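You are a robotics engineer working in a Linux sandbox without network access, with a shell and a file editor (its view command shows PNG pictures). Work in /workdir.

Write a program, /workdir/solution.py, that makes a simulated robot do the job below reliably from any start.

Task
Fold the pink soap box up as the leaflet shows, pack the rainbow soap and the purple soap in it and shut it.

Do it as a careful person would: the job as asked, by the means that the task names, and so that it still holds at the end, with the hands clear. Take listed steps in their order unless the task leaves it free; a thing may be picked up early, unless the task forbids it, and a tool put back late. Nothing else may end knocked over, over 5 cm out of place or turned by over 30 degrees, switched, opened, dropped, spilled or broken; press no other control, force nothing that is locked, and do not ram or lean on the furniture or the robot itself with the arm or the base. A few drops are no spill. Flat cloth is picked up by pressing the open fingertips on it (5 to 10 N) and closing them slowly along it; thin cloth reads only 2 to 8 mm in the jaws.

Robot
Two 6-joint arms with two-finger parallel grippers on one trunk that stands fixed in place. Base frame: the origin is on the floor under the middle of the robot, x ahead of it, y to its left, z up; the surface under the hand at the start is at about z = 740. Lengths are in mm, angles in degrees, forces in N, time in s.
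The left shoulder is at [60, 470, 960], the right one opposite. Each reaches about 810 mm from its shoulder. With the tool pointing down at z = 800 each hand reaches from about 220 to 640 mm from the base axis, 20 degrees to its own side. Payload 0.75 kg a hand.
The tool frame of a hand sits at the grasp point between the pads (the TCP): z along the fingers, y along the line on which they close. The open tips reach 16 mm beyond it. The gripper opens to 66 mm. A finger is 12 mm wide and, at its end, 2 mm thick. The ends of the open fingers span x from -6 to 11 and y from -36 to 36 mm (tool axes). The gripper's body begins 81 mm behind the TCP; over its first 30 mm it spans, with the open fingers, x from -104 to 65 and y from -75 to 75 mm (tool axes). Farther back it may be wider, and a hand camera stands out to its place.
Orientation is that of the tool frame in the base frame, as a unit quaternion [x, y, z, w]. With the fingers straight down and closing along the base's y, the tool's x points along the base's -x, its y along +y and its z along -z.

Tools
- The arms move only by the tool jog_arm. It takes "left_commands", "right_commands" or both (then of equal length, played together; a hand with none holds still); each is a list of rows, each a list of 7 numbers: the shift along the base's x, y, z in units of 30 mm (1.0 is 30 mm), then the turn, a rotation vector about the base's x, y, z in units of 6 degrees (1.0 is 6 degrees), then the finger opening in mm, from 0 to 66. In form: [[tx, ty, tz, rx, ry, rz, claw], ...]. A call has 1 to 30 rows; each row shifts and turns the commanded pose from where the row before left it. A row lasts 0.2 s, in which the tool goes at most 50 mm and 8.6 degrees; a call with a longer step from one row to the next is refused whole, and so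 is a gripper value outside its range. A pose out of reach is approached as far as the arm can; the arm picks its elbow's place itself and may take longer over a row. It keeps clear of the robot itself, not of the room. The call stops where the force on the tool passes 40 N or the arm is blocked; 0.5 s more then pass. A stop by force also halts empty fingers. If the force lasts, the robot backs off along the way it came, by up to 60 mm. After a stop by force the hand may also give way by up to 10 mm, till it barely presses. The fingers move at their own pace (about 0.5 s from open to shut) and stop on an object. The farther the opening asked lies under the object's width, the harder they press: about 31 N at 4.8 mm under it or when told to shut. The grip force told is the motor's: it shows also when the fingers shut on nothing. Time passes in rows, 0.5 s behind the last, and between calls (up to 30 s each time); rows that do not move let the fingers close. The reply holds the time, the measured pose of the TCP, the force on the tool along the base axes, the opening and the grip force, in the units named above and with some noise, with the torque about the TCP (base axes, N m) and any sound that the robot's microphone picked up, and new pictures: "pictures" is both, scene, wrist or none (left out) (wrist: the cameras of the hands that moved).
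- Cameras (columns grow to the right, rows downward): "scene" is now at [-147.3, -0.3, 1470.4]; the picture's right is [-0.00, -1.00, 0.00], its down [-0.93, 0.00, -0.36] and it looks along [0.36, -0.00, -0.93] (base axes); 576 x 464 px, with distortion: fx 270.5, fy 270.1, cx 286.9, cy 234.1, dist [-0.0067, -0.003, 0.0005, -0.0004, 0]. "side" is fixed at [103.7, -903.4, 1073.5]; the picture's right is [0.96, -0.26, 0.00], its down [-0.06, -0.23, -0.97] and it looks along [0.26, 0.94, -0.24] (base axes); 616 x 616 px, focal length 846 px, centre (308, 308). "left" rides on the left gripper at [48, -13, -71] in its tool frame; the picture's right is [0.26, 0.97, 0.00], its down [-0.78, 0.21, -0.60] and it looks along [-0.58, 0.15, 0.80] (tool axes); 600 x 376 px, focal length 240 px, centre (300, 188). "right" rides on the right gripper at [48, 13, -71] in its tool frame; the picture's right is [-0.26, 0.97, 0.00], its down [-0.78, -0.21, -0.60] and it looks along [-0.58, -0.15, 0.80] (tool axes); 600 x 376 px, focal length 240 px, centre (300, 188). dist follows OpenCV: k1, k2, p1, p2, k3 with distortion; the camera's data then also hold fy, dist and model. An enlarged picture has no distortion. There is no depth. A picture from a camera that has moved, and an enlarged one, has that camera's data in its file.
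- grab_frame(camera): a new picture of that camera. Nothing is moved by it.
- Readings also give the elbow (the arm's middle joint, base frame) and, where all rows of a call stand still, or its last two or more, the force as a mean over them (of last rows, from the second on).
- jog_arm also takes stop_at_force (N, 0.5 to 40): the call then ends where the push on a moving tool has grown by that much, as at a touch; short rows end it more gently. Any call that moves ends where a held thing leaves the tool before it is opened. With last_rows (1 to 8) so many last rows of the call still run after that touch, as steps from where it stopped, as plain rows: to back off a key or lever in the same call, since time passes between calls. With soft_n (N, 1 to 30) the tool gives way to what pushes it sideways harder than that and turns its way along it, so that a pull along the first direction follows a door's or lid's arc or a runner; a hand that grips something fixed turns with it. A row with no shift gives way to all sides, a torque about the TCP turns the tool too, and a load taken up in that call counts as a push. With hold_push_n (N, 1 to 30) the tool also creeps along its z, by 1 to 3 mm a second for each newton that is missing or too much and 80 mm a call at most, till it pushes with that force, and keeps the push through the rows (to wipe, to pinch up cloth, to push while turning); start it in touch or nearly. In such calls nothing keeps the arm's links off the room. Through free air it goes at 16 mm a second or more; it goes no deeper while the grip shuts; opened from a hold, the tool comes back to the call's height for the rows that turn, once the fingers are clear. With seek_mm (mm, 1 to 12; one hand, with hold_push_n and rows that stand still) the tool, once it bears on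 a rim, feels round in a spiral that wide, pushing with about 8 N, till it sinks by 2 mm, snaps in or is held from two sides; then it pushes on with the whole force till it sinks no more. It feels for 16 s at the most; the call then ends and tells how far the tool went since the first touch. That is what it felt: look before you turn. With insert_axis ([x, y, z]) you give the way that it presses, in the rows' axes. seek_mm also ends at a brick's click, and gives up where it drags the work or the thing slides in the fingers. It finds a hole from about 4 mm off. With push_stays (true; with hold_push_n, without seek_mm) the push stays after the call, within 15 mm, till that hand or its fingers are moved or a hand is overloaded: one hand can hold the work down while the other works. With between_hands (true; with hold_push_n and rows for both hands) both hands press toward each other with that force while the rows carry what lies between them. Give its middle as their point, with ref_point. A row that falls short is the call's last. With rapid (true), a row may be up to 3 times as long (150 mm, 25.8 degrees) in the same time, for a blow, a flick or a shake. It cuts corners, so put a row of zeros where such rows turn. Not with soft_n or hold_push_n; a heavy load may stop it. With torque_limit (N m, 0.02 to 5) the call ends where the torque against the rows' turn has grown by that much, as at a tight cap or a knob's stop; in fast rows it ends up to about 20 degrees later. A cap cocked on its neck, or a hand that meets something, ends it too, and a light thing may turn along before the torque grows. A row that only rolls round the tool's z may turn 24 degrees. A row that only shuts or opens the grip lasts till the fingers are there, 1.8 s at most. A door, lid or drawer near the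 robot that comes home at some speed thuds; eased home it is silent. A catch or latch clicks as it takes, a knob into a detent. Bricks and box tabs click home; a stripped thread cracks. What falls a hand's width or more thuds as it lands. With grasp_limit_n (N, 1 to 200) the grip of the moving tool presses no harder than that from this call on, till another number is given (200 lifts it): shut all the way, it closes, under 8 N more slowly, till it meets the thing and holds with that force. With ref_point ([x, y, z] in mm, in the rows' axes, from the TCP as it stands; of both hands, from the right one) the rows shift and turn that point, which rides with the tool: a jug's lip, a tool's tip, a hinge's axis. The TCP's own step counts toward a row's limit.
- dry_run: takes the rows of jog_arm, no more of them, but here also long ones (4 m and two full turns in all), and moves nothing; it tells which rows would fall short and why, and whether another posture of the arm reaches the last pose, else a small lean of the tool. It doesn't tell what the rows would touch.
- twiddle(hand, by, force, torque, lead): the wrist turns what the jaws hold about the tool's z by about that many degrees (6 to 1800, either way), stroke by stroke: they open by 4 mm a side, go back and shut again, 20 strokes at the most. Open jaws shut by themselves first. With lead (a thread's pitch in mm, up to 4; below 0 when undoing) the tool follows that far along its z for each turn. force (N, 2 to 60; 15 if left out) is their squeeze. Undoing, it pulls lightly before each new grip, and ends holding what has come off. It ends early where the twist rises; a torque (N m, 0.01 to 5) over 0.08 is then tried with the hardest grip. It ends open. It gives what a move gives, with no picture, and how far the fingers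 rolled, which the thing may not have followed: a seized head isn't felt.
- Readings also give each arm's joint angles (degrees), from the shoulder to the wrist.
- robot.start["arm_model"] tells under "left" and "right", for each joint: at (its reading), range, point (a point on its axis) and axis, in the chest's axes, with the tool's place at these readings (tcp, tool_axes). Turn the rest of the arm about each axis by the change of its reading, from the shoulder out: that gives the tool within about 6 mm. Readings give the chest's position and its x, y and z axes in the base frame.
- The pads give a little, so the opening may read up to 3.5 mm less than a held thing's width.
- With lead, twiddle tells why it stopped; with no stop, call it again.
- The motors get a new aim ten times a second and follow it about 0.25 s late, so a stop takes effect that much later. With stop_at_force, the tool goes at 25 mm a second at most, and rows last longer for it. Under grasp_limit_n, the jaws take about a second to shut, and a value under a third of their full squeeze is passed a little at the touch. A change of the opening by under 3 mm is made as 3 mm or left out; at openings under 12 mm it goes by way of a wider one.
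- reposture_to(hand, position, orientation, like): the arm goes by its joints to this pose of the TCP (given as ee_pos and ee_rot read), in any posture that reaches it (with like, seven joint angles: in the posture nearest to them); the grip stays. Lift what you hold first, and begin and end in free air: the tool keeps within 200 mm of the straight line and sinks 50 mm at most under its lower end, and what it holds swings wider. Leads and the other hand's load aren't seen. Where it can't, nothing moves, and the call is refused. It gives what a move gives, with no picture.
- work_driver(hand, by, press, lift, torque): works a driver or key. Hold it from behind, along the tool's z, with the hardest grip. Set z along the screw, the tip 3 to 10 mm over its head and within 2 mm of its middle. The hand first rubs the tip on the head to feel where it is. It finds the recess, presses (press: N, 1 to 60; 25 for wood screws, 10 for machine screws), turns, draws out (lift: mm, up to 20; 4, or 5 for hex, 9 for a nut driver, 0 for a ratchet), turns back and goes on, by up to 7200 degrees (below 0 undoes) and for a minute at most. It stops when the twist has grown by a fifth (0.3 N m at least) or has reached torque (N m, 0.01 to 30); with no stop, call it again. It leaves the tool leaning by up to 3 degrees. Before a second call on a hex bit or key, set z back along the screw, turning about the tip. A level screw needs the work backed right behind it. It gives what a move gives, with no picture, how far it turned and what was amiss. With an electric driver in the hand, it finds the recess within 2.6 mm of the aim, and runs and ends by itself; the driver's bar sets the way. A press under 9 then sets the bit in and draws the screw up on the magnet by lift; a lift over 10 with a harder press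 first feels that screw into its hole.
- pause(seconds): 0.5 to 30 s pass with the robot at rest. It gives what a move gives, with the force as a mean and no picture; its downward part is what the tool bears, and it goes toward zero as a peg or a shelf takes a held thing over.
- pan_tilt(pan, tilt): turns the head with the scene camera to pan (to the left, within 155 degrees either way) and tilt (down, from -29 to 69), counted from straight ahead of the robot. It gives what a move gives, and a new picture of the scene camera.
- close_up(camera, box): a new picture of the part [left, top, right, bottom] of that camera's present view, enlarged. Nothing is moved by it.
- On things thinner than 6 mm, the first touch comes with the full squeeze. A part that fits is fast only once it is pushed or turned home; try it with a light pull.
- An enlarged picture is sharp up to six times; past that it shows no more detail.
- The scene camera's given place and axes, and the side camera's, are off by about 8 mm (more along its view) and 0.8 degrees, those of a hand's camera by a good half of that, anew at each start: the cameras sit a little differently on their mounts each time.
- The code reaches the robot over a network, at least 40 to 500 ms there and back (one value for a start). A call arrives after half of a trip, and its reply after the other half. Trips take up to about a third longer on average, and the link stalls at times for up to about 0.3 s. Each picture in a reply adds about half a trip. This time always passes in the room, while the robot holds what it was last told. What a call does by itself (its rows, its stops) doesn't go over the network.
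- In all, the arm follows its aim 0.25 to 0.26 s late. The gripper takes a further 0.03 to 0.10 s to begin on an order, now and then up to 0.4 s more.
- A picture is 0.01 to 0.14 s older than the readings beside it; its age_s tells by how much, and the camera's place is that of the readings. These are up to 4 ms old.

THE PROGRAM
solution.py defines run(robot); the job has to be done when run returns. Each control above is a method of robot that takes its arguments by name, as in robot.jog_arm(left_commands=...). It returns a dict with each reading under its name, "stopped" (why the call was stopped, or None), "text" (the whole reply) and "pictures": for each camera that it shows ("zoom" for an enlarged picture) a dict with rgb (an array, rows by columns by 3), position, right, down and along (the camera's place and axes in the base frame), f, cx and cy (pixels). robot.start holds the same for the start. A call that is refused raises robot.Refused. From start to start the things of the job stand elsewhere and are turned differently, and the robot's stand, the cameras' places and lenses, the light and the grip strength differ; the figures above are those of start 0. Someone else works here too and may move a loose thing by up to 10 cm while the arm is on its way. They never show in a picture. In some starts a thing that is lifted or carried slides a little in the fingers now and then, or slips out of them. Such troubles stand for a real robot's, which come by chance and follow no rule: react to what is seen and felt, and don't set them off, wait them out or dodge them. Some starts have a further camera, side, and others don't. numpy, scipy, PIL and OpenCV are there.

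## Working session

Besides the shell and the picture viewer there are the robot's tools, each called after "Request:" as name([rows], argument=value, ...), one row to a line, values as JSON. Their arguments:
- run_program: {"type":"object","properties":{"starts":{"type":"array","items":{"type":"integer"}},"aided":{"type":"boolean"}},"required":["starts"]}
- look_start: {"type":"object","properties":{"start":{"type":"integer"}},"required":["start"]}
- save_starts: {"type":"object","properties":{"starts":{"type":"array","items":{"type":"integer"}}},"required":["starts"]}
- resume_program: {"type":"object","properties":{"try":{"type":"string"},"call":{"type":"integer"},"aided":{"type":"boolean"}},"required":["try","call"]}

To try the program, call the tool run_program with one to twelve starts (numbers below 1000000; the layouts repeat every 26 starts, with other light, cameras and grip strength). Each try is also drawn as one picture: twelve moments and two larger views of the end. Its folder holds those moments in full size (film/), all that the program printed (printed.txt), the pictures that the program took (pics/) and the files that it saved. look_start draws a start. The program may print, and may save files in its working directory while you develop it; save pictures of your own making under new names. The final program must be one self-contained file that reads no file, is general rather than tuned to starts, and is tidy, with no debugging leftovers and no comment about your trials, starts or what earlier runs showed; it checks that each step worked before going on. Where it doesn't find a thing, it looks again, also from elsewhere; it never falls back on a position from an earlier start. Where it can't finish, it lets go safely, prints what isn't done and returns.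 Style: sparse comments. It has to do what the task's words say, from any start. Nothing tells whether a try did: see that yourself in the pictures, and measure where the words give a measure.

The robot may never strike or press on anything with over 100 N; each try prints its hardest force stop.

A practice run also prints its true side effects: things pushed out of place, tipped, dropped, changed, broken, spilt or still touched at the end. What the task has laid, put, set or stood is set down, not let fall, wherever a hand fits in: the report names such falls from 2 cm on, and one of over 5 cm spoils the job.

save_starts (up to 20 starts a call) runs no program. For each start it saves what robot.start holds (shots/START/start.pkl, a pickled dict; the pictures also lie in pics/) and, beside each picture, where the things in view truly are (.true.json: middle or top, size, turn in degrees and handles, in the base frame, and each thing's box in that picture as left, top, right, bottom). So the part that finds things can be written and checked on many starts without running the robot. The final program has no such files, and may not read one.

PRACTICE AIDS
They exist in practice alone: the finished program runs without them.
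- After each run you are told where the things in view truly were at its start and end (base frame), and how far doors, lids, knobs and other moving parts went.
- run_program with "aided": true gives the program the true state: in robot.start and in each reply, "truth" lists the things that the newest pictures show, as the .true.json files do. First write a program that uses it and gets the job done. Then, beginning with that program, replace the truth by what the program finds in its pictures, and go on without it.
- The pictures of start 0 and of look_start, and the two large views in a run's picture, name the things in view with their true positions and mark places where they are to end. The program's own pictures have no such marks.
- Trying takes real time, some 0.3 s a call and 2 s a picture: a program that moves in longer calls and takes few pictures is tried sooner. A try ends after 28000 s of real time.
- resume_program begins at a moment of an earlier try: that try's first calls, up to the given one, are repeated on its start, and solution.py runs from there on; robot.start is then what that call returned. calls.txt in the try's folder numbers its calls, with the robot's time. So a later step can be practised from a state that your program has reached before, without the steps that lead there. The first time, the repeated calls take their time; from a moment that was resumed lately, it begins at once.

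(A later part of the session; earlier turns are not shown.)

```bash
cd /workdir && cat src/a_core.py src/b_card.py
```

```text
"""Folds the pink mailer box, packs both soaps and shuts the lid."""
import re
from contextlib import suppress
from functools import lru_cache
from itertools import permutations, product

import cv2
import numpy as np
from scipy import ndimage, sparse
from scipy.optimize import least_squares
from scipy.sparse.csgraph import dijkstra
from scipy.spatial import cKDTree
from scipy.spatial.transform import Rotation

TABLE = 740.0
UP = np.array([0.0, 0.0, 1.0])
NO_FORCE = np.zeros(3)
TIP = np.array([2.7, 0.0, 16.0])  # middle between the finger ends, tool frame


class Failed(Exception):
    pass


class Slipped(Failed):
    pass


def vec(*v):
    return np.array(v, float)


def unit(v):
    return np.asarray(v, float) / np.linalg.norm(v)


def cross(a, b):
    return vec(a[1] * b[2] - a[2] * b[1], a[2] * b[0] - a[0] * b[2], a[0] * b[1] - a[1] * b[0])


def exp3(w):
    return cv2.Rodrigues(np.asarray(w, float))[0]


def log3(R):
    v = vec(R[2, 1] - R[1, 2], R[0, 2] - R[2, 0], R[1, 0] - R[0, 1]) / 2
    s, c = np.linalg.norm(v), (np.trace(R) - 1) / 2
    if c < -0.99:
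        return Rotation.from_matrix(R).as_rotvec()
    return v if s < 1e-9 else v * np.arctan2(s, c) / s


def turn(axis, degrees):
    return exp3(unit(axis) * np.radians(degrees))


def wrap(degrees):
    return (degrees + 180) % 360 - 180


def sind(a):
    return np.sin(np.radians(a))


def cosd(a):
    return np.cos(np.radians(a))


class Pose:
    def __init__(self, p, R=np.eye(3)):
        self.p, self.R = np.array(p, float), R

    def __mul__(self, other):
        return Pose(self.p + self.R @ other.p, self.R @ other.R)

    def __call__(self, points):
        return np.asarray(points, float) @ self.R.T + self.p

    def inv(self):
        return Pose(-self.R.T @ self.p, self.R.T)

    def shifted(self, *d):
        return Pose(self.p + np.ravel(d), self.R)

    def to(self, other):
        return np.r_[other.p - self.p, log3(other.R @ self.R.T)]

    def step(self, d):
        return Pose(self.p + d[:3], exp3(d[3:]) @ self.R)

    def swung(self, point, axis, degrees):
        R = turn(axis, degrees)
        return Pose(point + R @ (self.p - point), R @ self.R)

    @property
    def yaw(self):
        return np.degrees(np.arctan2(self.R[1, 0], self.R[0, 0]))


ORIGIN = Pose((0, 0, 0))


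def flat_pose(x, y, yaw):
    return Pose([x, y, TABLE], turn(UP, yaw))


def aim(heading, lean, roll=0.0):
    """Tool axes for fingers that lean from straight down toward a heading.

    At roll 0 the jaws close crosswise to the heading, with the camera below the fingers.
    """
    return turn(UP, heading) @ turn((0, 1, 0), 180 - lean) @ turn(UP, roll)


def heading_of(direction):
    return np.degrees(np.arctan2(direction[1], direction[0]))


def placed(point, R, on_hand):
    return Pose(point - R @ np.array(on_hand, float), R)


@lru_cache
def hand_points(opening, spacing=12):
    """Points that fill the hand. Its parts are given by cross sections: x from, to, y from, to, way behind the ends."""
    parts = [[(-22, 22, -77, 77, 85), (-42, 28, -77, 77, 115)], [(30, 62, -26, 26, 84), (30, 62, -26, 26, 112)],
             [(-113, -105, -25, 25, 103), (-126, -40, -25, 25, 127), (-76, -40, -25, 25, 152)],
             [(-48, 30, -28, 28, 115), (-48, 30, -28, 28, 235)]]
    finger = vec((-5, 5, 0, 2, 0), (-30, 28, 4.5, 27, 57), (-24, 24, 4.5, 27, 85)) + vec(0, 0, 1, 1, 0) * opening / 2
    parts += [finger, finger * (1, 1, -1, -1, 1)]
    between = lambda a, b, length: np.linspace(a, b, int(abs(length) / spacing) + 2)
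    return np.unique([(x, y, -depth) for part in parts for a, b in zip(part, part[1:])
                      for x0, x1, y0, y1, depth in between(a, b, b[4] - a[4])
                      for x in between(x0, x1, x1 - x0) for y in between(y0, y1, y1 - y0)], axis=0)


def yawed(degrees):
    c, s = cosd(degrees), sind(degrees)
    return np.stack([c, -s, 0 * c, s, c, 0 * c, 0 * c, 0 * c, 0 * c + 1], -1).reshape(*np.shape(degrees), 3, 3)


class Arm:
    """Kinematics, calibration and friction feed-forward of one arm. Poses are those of the finger ends."""

    JOINTS = [0, 1, 3, 4, 5, 6]
    BAND = np.radians([0.2, 0.55, 0.45, 0.15, 0.18, 0.15])
    BAND_PER_NM = np.radians([0, 0.075, 0, 0, 0, 0])
    SAG_PER_NM = np.radians([0, 0.17, 0.085, 0, 0, 0])
    STIFFNESS = vec(140, 260, 230, 60, 60, 30)
    # joint zeros, link lag, link sag (degrees), camera shift (mm), camera turn (degrees)
    CAL_MEAN = np.r_[np.zeros(6), -0.05, -0.15, -0.15, -0.12, -0.05, -0.1, np.zeros(8)]
    CAL_SD = np.r_[1, 1, 1, 2.5, 2.5, 2.5, np.full(6, 0.05), 0.06, 0.15, np.full(3, 4.0), np.full(3, 0.35)]

    def __init__(self, start, name):
        model, chest = start["arm_model"][name], np.array(start["chest position"])
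        self.name, self.sign = name, 1 if name == "left" else -1
        self.zero = np.radians(model["at"])[self.JOINTS]
        self.limits = np.radians(model["range"])[self.JOINTS]
        self.points = np.array(model["point"])[self.JOINTS] + chest
        self.axes = np.array([unit(model["axis"][j]) for j in self.JOINTS])
        axes = Rotation.from_matrix(np.array(model["tool_axes"]).T).as_matrix()
        self.home = Pose(model["tcp"] + chest, axes)
        self.stretched = self.fk(np.zeros(6))
        self.rest = Pose((380, 470 * self.sign, 950), aim(0, 10))
        self.cal = self.CAL_MEAN.copy()
        self.side = np.zeros(6)
        self.read(start)
        self.claw = 66.0
        self.trim = np.zeros(18)  # offset of the command, friction band, local rest
        self.trim_cov = np.diag(np.radians([0] * 6 + [0.1, 0.2, 0.1] + [0.06] * 9) ** 2)
        self.give_in()
        self.guess_command()

    def read(self, reply):
        get = lambda key: np.array(reply[f"{self.name}_{key}"], float)
        tcp = Pose(get("ee_pos"), Rotation.from_quat(get("ee_rot")).as_matrix())
        self.q = self.ik(tcp, np.radians(get("joint angles"))[self.JOINTS])[0]
        self.force, self.width = get("ft_force"), float(get("gripper_width"))

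    def give_in(self):
        self.goal, self.load, self.strain = self.q.copy(), NO_FORCE, np.zeros(6)

    def guess_command(self, unplayed=None):
        """Takes the robot's commanded pose from the readings, or by going back over rows. The filter finds what is off."""
        if unplayed is None:
            self.sent, self.trim[:6] = self.fk(self.q - self.SAG_PER_NM * self.gravity(self.q))[0], 0
        for row in reversed(unplayed or []):
            self.sent = self.sent.step(-np.r_[np.multiply(row[:3], 30), np.radians(row[3:6]) * 6])
        self.trim_cov[:6] = self.trim_cov[:, :6] = 0
        self.trim_cov[:6, :6] = np.diag(np.r_[2, 2, 6, np.radians([0.7] * 3)] ** 2)

    def fk(self, q):
        R, t, axes, points = np.eye(3), np.zeros(3), [], []
        for axis, point, angle in zip(self.axes, self.points, q - self.zero):
            axes.append(R @ axis)
            points.append(R @ point + t)
            R = R @ exp3(axis * angle)
            t = points[-1] - R @ point
        return Pose(t, R) * self.home, np.array(axes), np.array(points)

    def jacobian(self, q, offset=np.zeros(3)):
        tcp, axes, points = self.fk(q)
        return tcp, np.r_[np.cross(axes, tcp(offset) - points).T, axes.T]

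    def ik(self, tcp, q):
        weight = vec(1, 1, 1, 200, 200, 200)
        for _ in range(40):
            now, J = self.jacobian(q)
            error, J = now.to(tcp) * weight, J * weight[:, None]
            if np.linalg.norm(error) < 0.02:
                break
            d = np.linalg.solve(J.T @ J + 4 * np.eye(6), J.T @ error)
            q = np.clip(q + d * min(1, 0.3 / np.abs(d).max()), *self.limits.T)
        return q, np.linalg.norm(error)

    def gravity(self, q):
        tcp, axes, p = self.fk(q)
        fore = 0.9 * (p[2] + p[4]) / 2 + 0.3 * p[5] + 0.7 * tcp((0, 0, -100))
        moments = fore + 0.8 * (p[1] + p[2]) / 2 - 2.7 * p[1], fore - 1.9 * p[2]
        return vec(0, *[-0.0098 * axes[j + 1] @ cross(m, UP) for j, m in enumerate(moments)], 0, 0, 0)

    def slack(self, gravity, side, cal):
        sag = vec(0, cal[12] * (gravity[1] - 7.5), cal[13] * (gravity[2] - 4), 0, 0, 0)
        return np.radians(cal[:6] + cal[6:12] * side + sag)

    def true_tcp(self, q, side, cal):
        return self.fk(q + self.slack(self.gravity(q), side, cal))[0]

    @property
    def pose(self):
        return self.true_tcp(self.q, self.side, self.cal) * Pose(TIP)

    @property
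    def target(self):
        return self.true_tcp(self.goal, self.side, self.cal) * Pose(TIP)

    def mount(self, view):
        return self.fk(self.q)[0].inv() * view.pose

    def camera(self, mount, q=None, side=None, cal=None):
        q, side, cal = (self.q, self.side, self.cal) if q is None else (q, side, cal)
        return self.true_tcp(q, side, cal) * mount.step(np.r_[cal[14:17], np.radians(cal[17:])])

    def trim_matrix(self, q, side):
        tcp, J = self.jacobian(q)
        weight = vec(1, 1, 1, 200, 200, 200)
        J = J * weight[:, None]
        inverse = np.linalg.solve(J.T @ J + 400 * np.eye(6), J.T) * weight
        return np.c_[inverse[:, :3], inverse[:, 3:] @ tcp.R, np.diag(side), np.eye(6)]

    def motor_aim(self, q, side, load):
        g = self.gravity(q)
        push = self.jacobian(q, TIP)[1][:3].T @ load / 1000 / self.STIFFNESS
        band = self.BAND + self.BAND_PER_NM * np.abs(g)
        return q + band * side - self.SAG_PER_NM * g + push + self.strain + self.trim_matrix(q, side) @ self.trim

    def learn(self, moved):
        """After a move through free air, what is left of the error trims the feed-forward."""
        drift = np.radians(0.1) * min(1.0, np.abs(moved).max() / 0.3 + 0.2)
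        self.trim_cov[12:, 12:] += np.eye(6) * drift ** 2
        sliding = np.abs(self.side) > 0.99
        if sliding.any():
            H = self.trim_matrix(self.goal, self.side)[sliding]
            gain = self.trim_cov @ H.T @ np.linalg.inv(H @ self.trim_cov @ H.T + np.eye(len(H)) * np.radians(0.07) ** 2)
            self.trim += gain @ np.clip((self.goal - self.q)[sliding], -0.03, 0.03)
            self.trim_cov -= gain @ H @ self.trim_cov

    def absorb(self, limit):
        """What the joints lag behind under a load is kept as a lead of the command, up to a force."""
        strain = self.strain + self.goal - self.q
        J = self.jacobian(self.q, TIP)[1][:3]
        force = np.linalg.solve(J @ (J / self.STIFFNESS).T / 1000, J @ strain)
        self.strain, self.goal = strain * min(1, limit / (np.linalg.norm(force) + 1e-6)), self.q.copy()
        return np.linalg.norm(force)

    def trace(self, poses, speed):
        """Link angles along straight lines through the poses."""
        now, path = self.target, []
        q = self.goal + self.slack(self.gravity(self.goal), self.side, self.cal)
        for pose in poses:
            d = now.to(pose)
            n = int(np.ceil(max(np.linalg.norm(d[:3]) / speed, np.linalg.norm(d[3:]) / min(0.1, speed / 90), 1e-3)))
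            for k in range(1, n + 1):
                q, miss = self.ik(now.step(d * k / n) * Pose(-TIP), q)
                if miss > 3:
                    raise Failed(f"the {self.name} hand can't reach {pose.p.round()}")
                path.append(q)
            now = pose
        return path

    def postures(self, p, R):
        """Joint angles (degrees) for many poses at once, and the weight's moment on the shoulder."""
        tcp, _, joints = self.stretched
        upper, fore = joints[2] - joints[1], np.linalg.norm(joints[4] - joints[2])
        hand = tcp(TIP) - joints[4]
        wrist = p - R @ hand - joints[1]
        azimuth, out = heading_of(wrist.T), np.hypot(wrist[:, 0], wrist[:, 1])
        span, length = np.linalg.norm(wrist, axis=1), np.linalg.norm(upper)
        corner = lambda a, b: np.degrees(np.arccos(np.clip((a * a + span * span - b * b) / (2 * a * span), -1, 1)))
        slope = np.degrees(np.arctan2(out, wrist[:, 2]))
        rise, dip = slope - corner(length, fore), slope + corner(fore, length)
        shoulder = rise - heading_of(upper[[2, 0]])
        M = yawed(-azimuth) @ R
        s, c = sind(dip)[:, None], cosd(dip)[:, None]
        x, y, z = c * M[:, 0] - s * M[:, 2], M[:, 1], s * M[:, 0] + c * M[:, 2]
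        q = np.c_[-azimuth, shoulder, dip - shoulder, -heading_of([x[:, 2], y[:, 2]]),
                  np.degrees(np.arccos(np.clip(z[:, 2], -1, 1))), -heading_of([-z[:, 0], z[:, 1]])]
        q[:, [0, 3, 5]] *= self.sign
        return q, 0.0098 * (0.85 * length * sind(rise) + 1.45 * out + 102 * M[:, 0, 2])

    def route(self, pose, detour):
        """Poses on the way that the joints would take, raised so that it doesn't sag, and shifted by a detour."""
        end, start = np.radians(self.postures(pose.p[None], pose.R[None])[0][0]), self.target
        way = [start.shifted(detour)]
        for k in np.linspace(0, 1, int(np.abs(end - self.goal).max() / 0.4) + 2)[1:-1]:
            at = self.fk(self.goal + k * (end - self.goal))[0] * Pose(TIP)
            at.p[2] = max(at.p[2], start.p[2] + k * (pose.p[2] - start.p[2]))
            way.append(at.shifted(detour))
        way.append(pose.shifted(detour))
        return way + [pose] if np.any(detour) else way[1:]

    def stay(self, count, claw=None, load=None):
        return self.rows([self.target] * count, claw=claw, load=load)

    def row(self, q):
        tcp = self.fk(q)[0]
        d, self.sent = self.sent.to(tcp), tcp
        n = int(max(np.linalg.norm(d[:3]) / 48, np.degrees(np.linalg.norm(d[3:])) / 8.4)) + 1
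        return [[*map(float, d[:3] / 30 / n), *map(float, np.degrees(d[3:]) / 6 / n), float(self.claw)]] * n

    def rows(self, poses, speed=10.0, claw=None, load=None):
        """Rows through the poses. Speed is in mm a row; load is the force to exert by the end."""
        rows, path = [], self.trace(poses, speed)
        link = self.goal + self.slack(self.gravity(self.goal), self.side, self.cal)
        load0, load1 = self.load, self.load if load is None else np.array(load, float)
        self.claw = self.claw if claw is None else claw
        relax = 0 if load is None else self.strain / len(path)
        for k, q in enumerate(path):
            side = np.clip(self.side + (q - link) / np.radians(0.05), -1, 1)
            # Joints that turn back are first taken across their dead band.
            if np.abs(side - self.side)[:3].max() > 1 and np.abs(q - link).max() < 0.04:
                here = link - self.slack(self.gravity(self.goal), side, self.cal)
                rows += self.row(self.motor_aim(here, side, self.load))
            self.side, link = side, q
            self.load, self.strain = load0 + (load1 - load0) * (k + 1) / len(path), self.strain - relax
            self.goal = q - self.slack(self.gravity(self.goal), side, self.cal)
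            rows += self.row(self.motor_aim(self.goal, side, self.load))
        return rows


class Rig:
    def __init__(self, robot):
        self.robot = robot
        self.left, self.right = Arm(robot.start, "left"), Arm(robot.start, "right")
        self.arms = self.left, self.right
        self.room = None
        self.grey = {}

    def other(self, arm):
        return self.right if arm is self.left else self.left

    @staticmethod
    def pad(rows):
        length = max(map(len, rows.values()))
        for arm, own in rows.items():
            own += [[0.0] * 6 + [float(arm.claw)]] * (length - len(own))
        return length

    def send(self, rows, **options):
        for k in range(0, self.pad(rows), 30):
            reply = self.robot.jog_arm(**{f"{arm.name}_commands": own[k:k + 30] for arm, own in rows.items()}, **options)
            for arm in self.arms:
                arm.read(reply)
            if reply["stopped"]:
                LOG("STOP", reply["stopped"][:90], "now the measured" in reply["stopped"])  #DEV
                self.after_stop(rows)
                raise (Slipped if "left the tool" in reply["stopped"] else Failed)(reply["stopped"])
            if "out of reach" in reply["text"]:
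                LOG("REACH", [l[:200] for l in reply["text"].split("\n") if "out of reach" in l])  #DEV
                played = k + int(re.search(r"out of reach.*?row (\d+)", reply["text"])[1]) - 1
                for arm, own in rows.items():
                    arm.guess_command(own[played:] if arm.load.any() else None)
                    arm.give_in()
                raise Failed("a pose was out of reach")
        return reply

    def after_stop(self, moved):
        """A stop sets the command of both arms to where they are. An arm that was only pressing presses again."""
        for arm in self.arms:
            arm.guess_command()
            if arm in moved:
                arm.give_in()
        for arm in self.arms:
            if arm.load.any():
                load, arm.load = arm.load, NO_FORCE
                self.send({arm: arm.stay(4, load=load)})

    def move(self, arm, *poses, speed=25.0, claw=None, load=None, free=False):
        """Free tells that nothing is touched, so that the move may trim the feed-forward."""
        before = arm.goal
        reply = self.send({arm: arm.rows(poses or [arm.target], speed, claw, load)})
        if free:
            lag = np.linalg.norm(arm.pose.p - arm.target.p)
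            if lag > 7: LOG("LAG", arm.name, arm.pose.p - arm.target.p)  #DEV
            if lag > 25:
                arm.give_in()
                arm.guess_command()
                raise Failed(f"the {arm.name} hand is held up")
            arm.learn(arm.goal - before)

    def travel(self, arm, pose, *then, claw=None, speed=35):
        """Goes through free air, by a detour where the short way comes too near the other hand or the room."""
        other = self.other(arm)
        tree, hand = cKDTree(other.pose(hand_points(round(other.width)))), hand_points(round(max(arm.width, claw or 0)), 30)
        options = []
        for x, y, z in ((0, 0, 0), (0, 0, 50), (0, 70, 30), (-50, 70, 80), (0, 150, 60), (-100, 120, 140)):
            with suppress(Failed):
                route = arm.route(pose, vec(x, y * arm.sign, z))
                points = np.array([arm.fk(q)[0](hand + TIP) for q in arm.trace(route, 35)])
                gaps = tree.query(points, distance_upper_bound=40)[0].min(1)
                if self.room:
                    gaps = np.minimum(gaps, self.room.clearance(points).min(1))
                options.append((gaps.min(), route))
                if gaps.min() >= min(30, gaps[0] - 2, gaps[-1] - 2):
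                    break
        gap, route = max(options, key=lambda option: option[0], default=(0, None))
        if len(options) > 1: LOG("detour", arm.name, [o[0] for o in options])  #DEV
        if route is None:
            raise Failed(f"the {arm.name} hand finds no way to {pose.p.round()}")
        self.move(arm, *route, *then, speed=speed, claw=claw, free=True)

    def park(self, arm):
        if np.linalg.norm(arm.target.p - arm.rest.p) > 30:
            self.travel(arm, arm.rest, speed=45)

    def move_together(self, arms, stations, speed, load=None):
        """The hands pass stations in step; each station has a pose for each hand."""
        rows = {arm: [] for arm in arms}
        for poses in stations:
            for arm, pose in zip(arms, poses):
                rows[arm] += arm.rows([pose], speed, 0, load)
            self.pad(rows)
        self.send(rows)

    def servo(self, arm, pose, limit=10, claw=None, tolerance=1.5, tries=3):
        """Goes to a pose against a load that isn't known. Gives the distance that is left."""
        for _ in range(tries):
            force = arm.absorb(limit)
            with suppress(Slipped):
                self.move(arm, pose, speed=5, claw=claw)
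            miss = np.linalg.norm(arm.pose.p - pose.p)
            self.servoed = force, _  #DEV
            if miss < tolerance:
                break
        return miss

    def urge(self, arm, direction, tolerance=2):
        """Pushes harder while the hand is short of its aim in a direction. Gives how short it stays."""
        short = lambda: (arm.target.p - arm.pose.p) @ direction
        for _ in range(3):
            if short() > tolerance and np.linalg.norm(arm.force) < 24:
                self.send({arm: arm.stay(3, load=arm.load + np.clip(short(), 2, 6) * direction)})
        return short()

    def press(self, arm, pose, force):
        self.send({arm: arm.rows([pose], 4) + arm.stay(3, load=-0.45 * force * UP)})
        self.bear_down(arm, force)

    def bear_down(self, arm, force):
        """Presses more or less till the force reads as asked."""
        for _ in range(3):
            missing = force - np.linalg.norm(arm.force)
            LOG("press", arm.name, arm.load, arm.force)  #DEV
            if abs(missing) < 3:
                break
            self.send({arm: arm.stay(2, load=(*arm.load[:2], np.clip(arm.load[2] - 0.65 * missing, -1.2 * force, -5)))})

    def grab(self, arm):
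        return View(self.robot.grab_frame(camera=arm.name)["pictures"][arm.name], self.grey.get(arm.name))

    def look(self, arm):
        """A picture from the hand's camera, placed by the calibrated arm."""
        view = self.grab(arm)
        view.pose = arm.camera(arm.mount(view))
        view.hide_fingers(arm.pose, arm.width)
        return view

    def overview(self):
        for arm in self.arms:
            self.park(arm)
        wide = View(self.robot.pan_tilt(pan=0, tilt=53)["pictures"]["scene"])
        uv = wide.project([(x, y, TABLE) for x in (215, 720) for y in (-430, 480)])
        picture = self.robot.close_up(camera="scene", box=np.r_[uv.min(0), uv.max(0)].tolist())["pictures"]["zoom"]
        table = [(x, y, TABLE) for x in range(260, 560, 10) for y in range(-300, 560, 10)]
        return View(picture, View(picture).grey_at(table))


# The blank in its own frame: x along the box, y toward the lid, origin under the middle of the floor.
CARD = 2.9
SOAP = vec(64, 50, 24)


def mirrored(*half):
    return list(half) + [(-x, y) for x, y in half[::-1]]


def traced(corners, spacing=4):
    return np.concatenate([np.linspace(a, b, int(np.linalg.norm(b - a) / spacing) + 2)[:-1]
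                           for a, b in zip(corners, np.roll(corners, -1, 0))])


class Panel:
    def __init__(self, parent, crease, outward, corners):
        self.parent, self.crease, self.out = parent, vec(*crease, CARD / 2), vec(*outward, 0)
        self.axis = cross(self.out, UP)
        self.corners = np.c_[corners, np.zeros(len(corners))]
        self.length = ((self.corners - self.crease) @ self.out).max()
        self.rim = traced(self.corners, 8)


def cut_blank():
    panels = {
        "floor": Panel(None, (0, 0), (0, 1), mirrored((86.5, 51.5), (86.5, -51.5))),
        "front wall": Panel("floor", (0, -51.5), (0, -1), mirrored((87, -51.5), (87, -88))),
        "wall top": Panel("front wall", (0, -88), (0, -1), mirrored((84, -88), (84, -94.5))),
        "inner wall": Panel("wall top", (0, -94.5), (0, -1), mirrored(
            (83.5, -94.5), (81.1, -127.8), (65.1, -127.8), (63.3, -130.4), (31.9, -130.4), (30.2, -127.8))),
        "back wall": Panel("floor", (0, 51.5), (0, 1), mirrored((86.5, 87.6), (86.5, 51.5))),
        "lid": Panel("back wall", (0, 87.6), (0, 1), mirrored((82.5, 180.5), (82.5, 87.6))),
        "lid flap": Panel("lid", (0, 180.5), (0, 1), mirrored((65.8, 208.1), (77.3, 180.5)))}
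    for hand, s in (("left", -1), ("right", 1)):
        panels[f"{hand} side"] = Panel("floor", (86.5 * s, 0), (s, 0), vec(s, 1) * [
            (86.5, 48.2), (122.7, 48.2), (122.7, -48.2), (86.5, -48.2)])
        panels[f"{hand} lid wing"] = Panel("lid", (82.3 * s, 140), (s, 0), vec(s, 1) * [
            (82.3, 173.5), (110.4, 163.1), (110.4, 124.6), (103.2, 110.4), (95.3, 100), (82.3, 93.6)])
        for end, t in (("front", -1), ("back", 1)):
            panels[f"{hand} {end} ear"] = Panel(f"{hand} side", (105 * s, 48.2 * t), (0, t), vec(s, t) * [
                (90.1, 48.2), (90.1, 92.6), (111, 92.6), (120.9, 73), (120.9, 48.2)])
    return panels


PANELS = cut_blank()


@lru_cache
def surfaces(name):
    """A panel's surfaces as outline, normal and kind."""
    corners = PANELS[name].corners
    joined = [panel for other, panel in PANELS.items() if panel.parent and name in (other, panel.parent)]
    found = [(corners, -UP, "pink"), (corners + CARD * UP, UP, "pink")]
    for a, b in zip(corners, np.roll(corners, -1, 0)):
        normal, strip = cross(unit(b - a), UP), np.array([a, b, b + CARD * UP, a + CARD * UP])
        bent = any(np.abs((strip - panel.crease) @ panel.out).max() < 1 for panel in joined)
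        found.append((strip, normal * np.sign(normal @ (a - corners.mean(0))), "pink" if bent else "cut"))
    if name == "floor":
        slot = np.c_[mirrored((18.2, -46), (18.2, -41.8)), np.full(4, CARD + 0.05)]
        found += [(slot + (x, 0, 0), UP, "slot") for x in (-47.5, 47.5)]
    return [(traced(outline), normal, kind) for outline, normal, kind in found]


def hangs_on(name, crease):
    return name is not None and (name == crease or hangs_on(PANELS[name].parent, crease))


def panel_frames(pose, angles):
    """For each panel, the pose that takes its place in the flat blank to where it is now."""
    frames = {"floor": pose}
    for name, panel in PANELS.items():
        if panel.parent:
            frames[name] = frames[panel.parent] * ORIGIN.swung(panel.crease, panel.axis, angles.get(name, 0))
    return frames


def card_points(angles):
    return np.concatenate([frame(PANELS[name].rim) for name, frame in panel_frames(ORIGIN, angles).items()])


class Crease:
    """Where to put one finger's end to fold a panel up from a flat one. Places are (outward, up) from the crease."""

    def __init__(self, box, name, roll, opening, along=0, lean=12, length=None):
        panel = PANELS[name]
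        self.out, self.lean, self.opening = box.R @ panel.out, lean, opening
        self.origin = box((panel.crease + along * np.abs(panel.axis)) * (1, 1, 0))
        self.length = length or panel.length
        self.R = aim(heading_of(-self.out), lean, roll)
        self.finger = vec(0, np.sign(self.R[:, 1] @ self.out) * opening / 2, 0)

    def vector(self, u, z):
        return u * self.out + z * UP

    def leaning(self, lean):
        return turn(cross(UP, self.out), lean - self.lean) @ self.R

    def pose(self, u, z, lean=None):
        return placed(self.origin + self.vector(u, z), self.R if lean is None else self.leaning(lean), self.finger)

    def straddle(self, outer, inner):
        """The hand's pose and opening that put its two finger ends at two places."""
        du, dz = np.subtract(outer, inner)
        middle = self.origin + self.vector(*np.add(outer, inner) / 2)
        return Pose(middle, self.leaning(heading_of((du, -dz)))), float(np.hypot(du, dz))

    def place(self, arm):
        d = arm.pose(self.finger) - self.origin
        return vec(d @ self.out, d[2])

    def touching(self, angle, z):
        """How far out the finger's end is, at height z, when the finger bears on the panel's outside."""
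        half, s, c = CARD / 2, sind(angle), cosd(angle)
        below_edge = half + self.length * s - half * c - z
        on_edge = self.length * c + half * s - below_edge * np.tan(np.radians(self.lean + 4.5))
        return max(on_edge, ((z - half) * c + half) / s)
```

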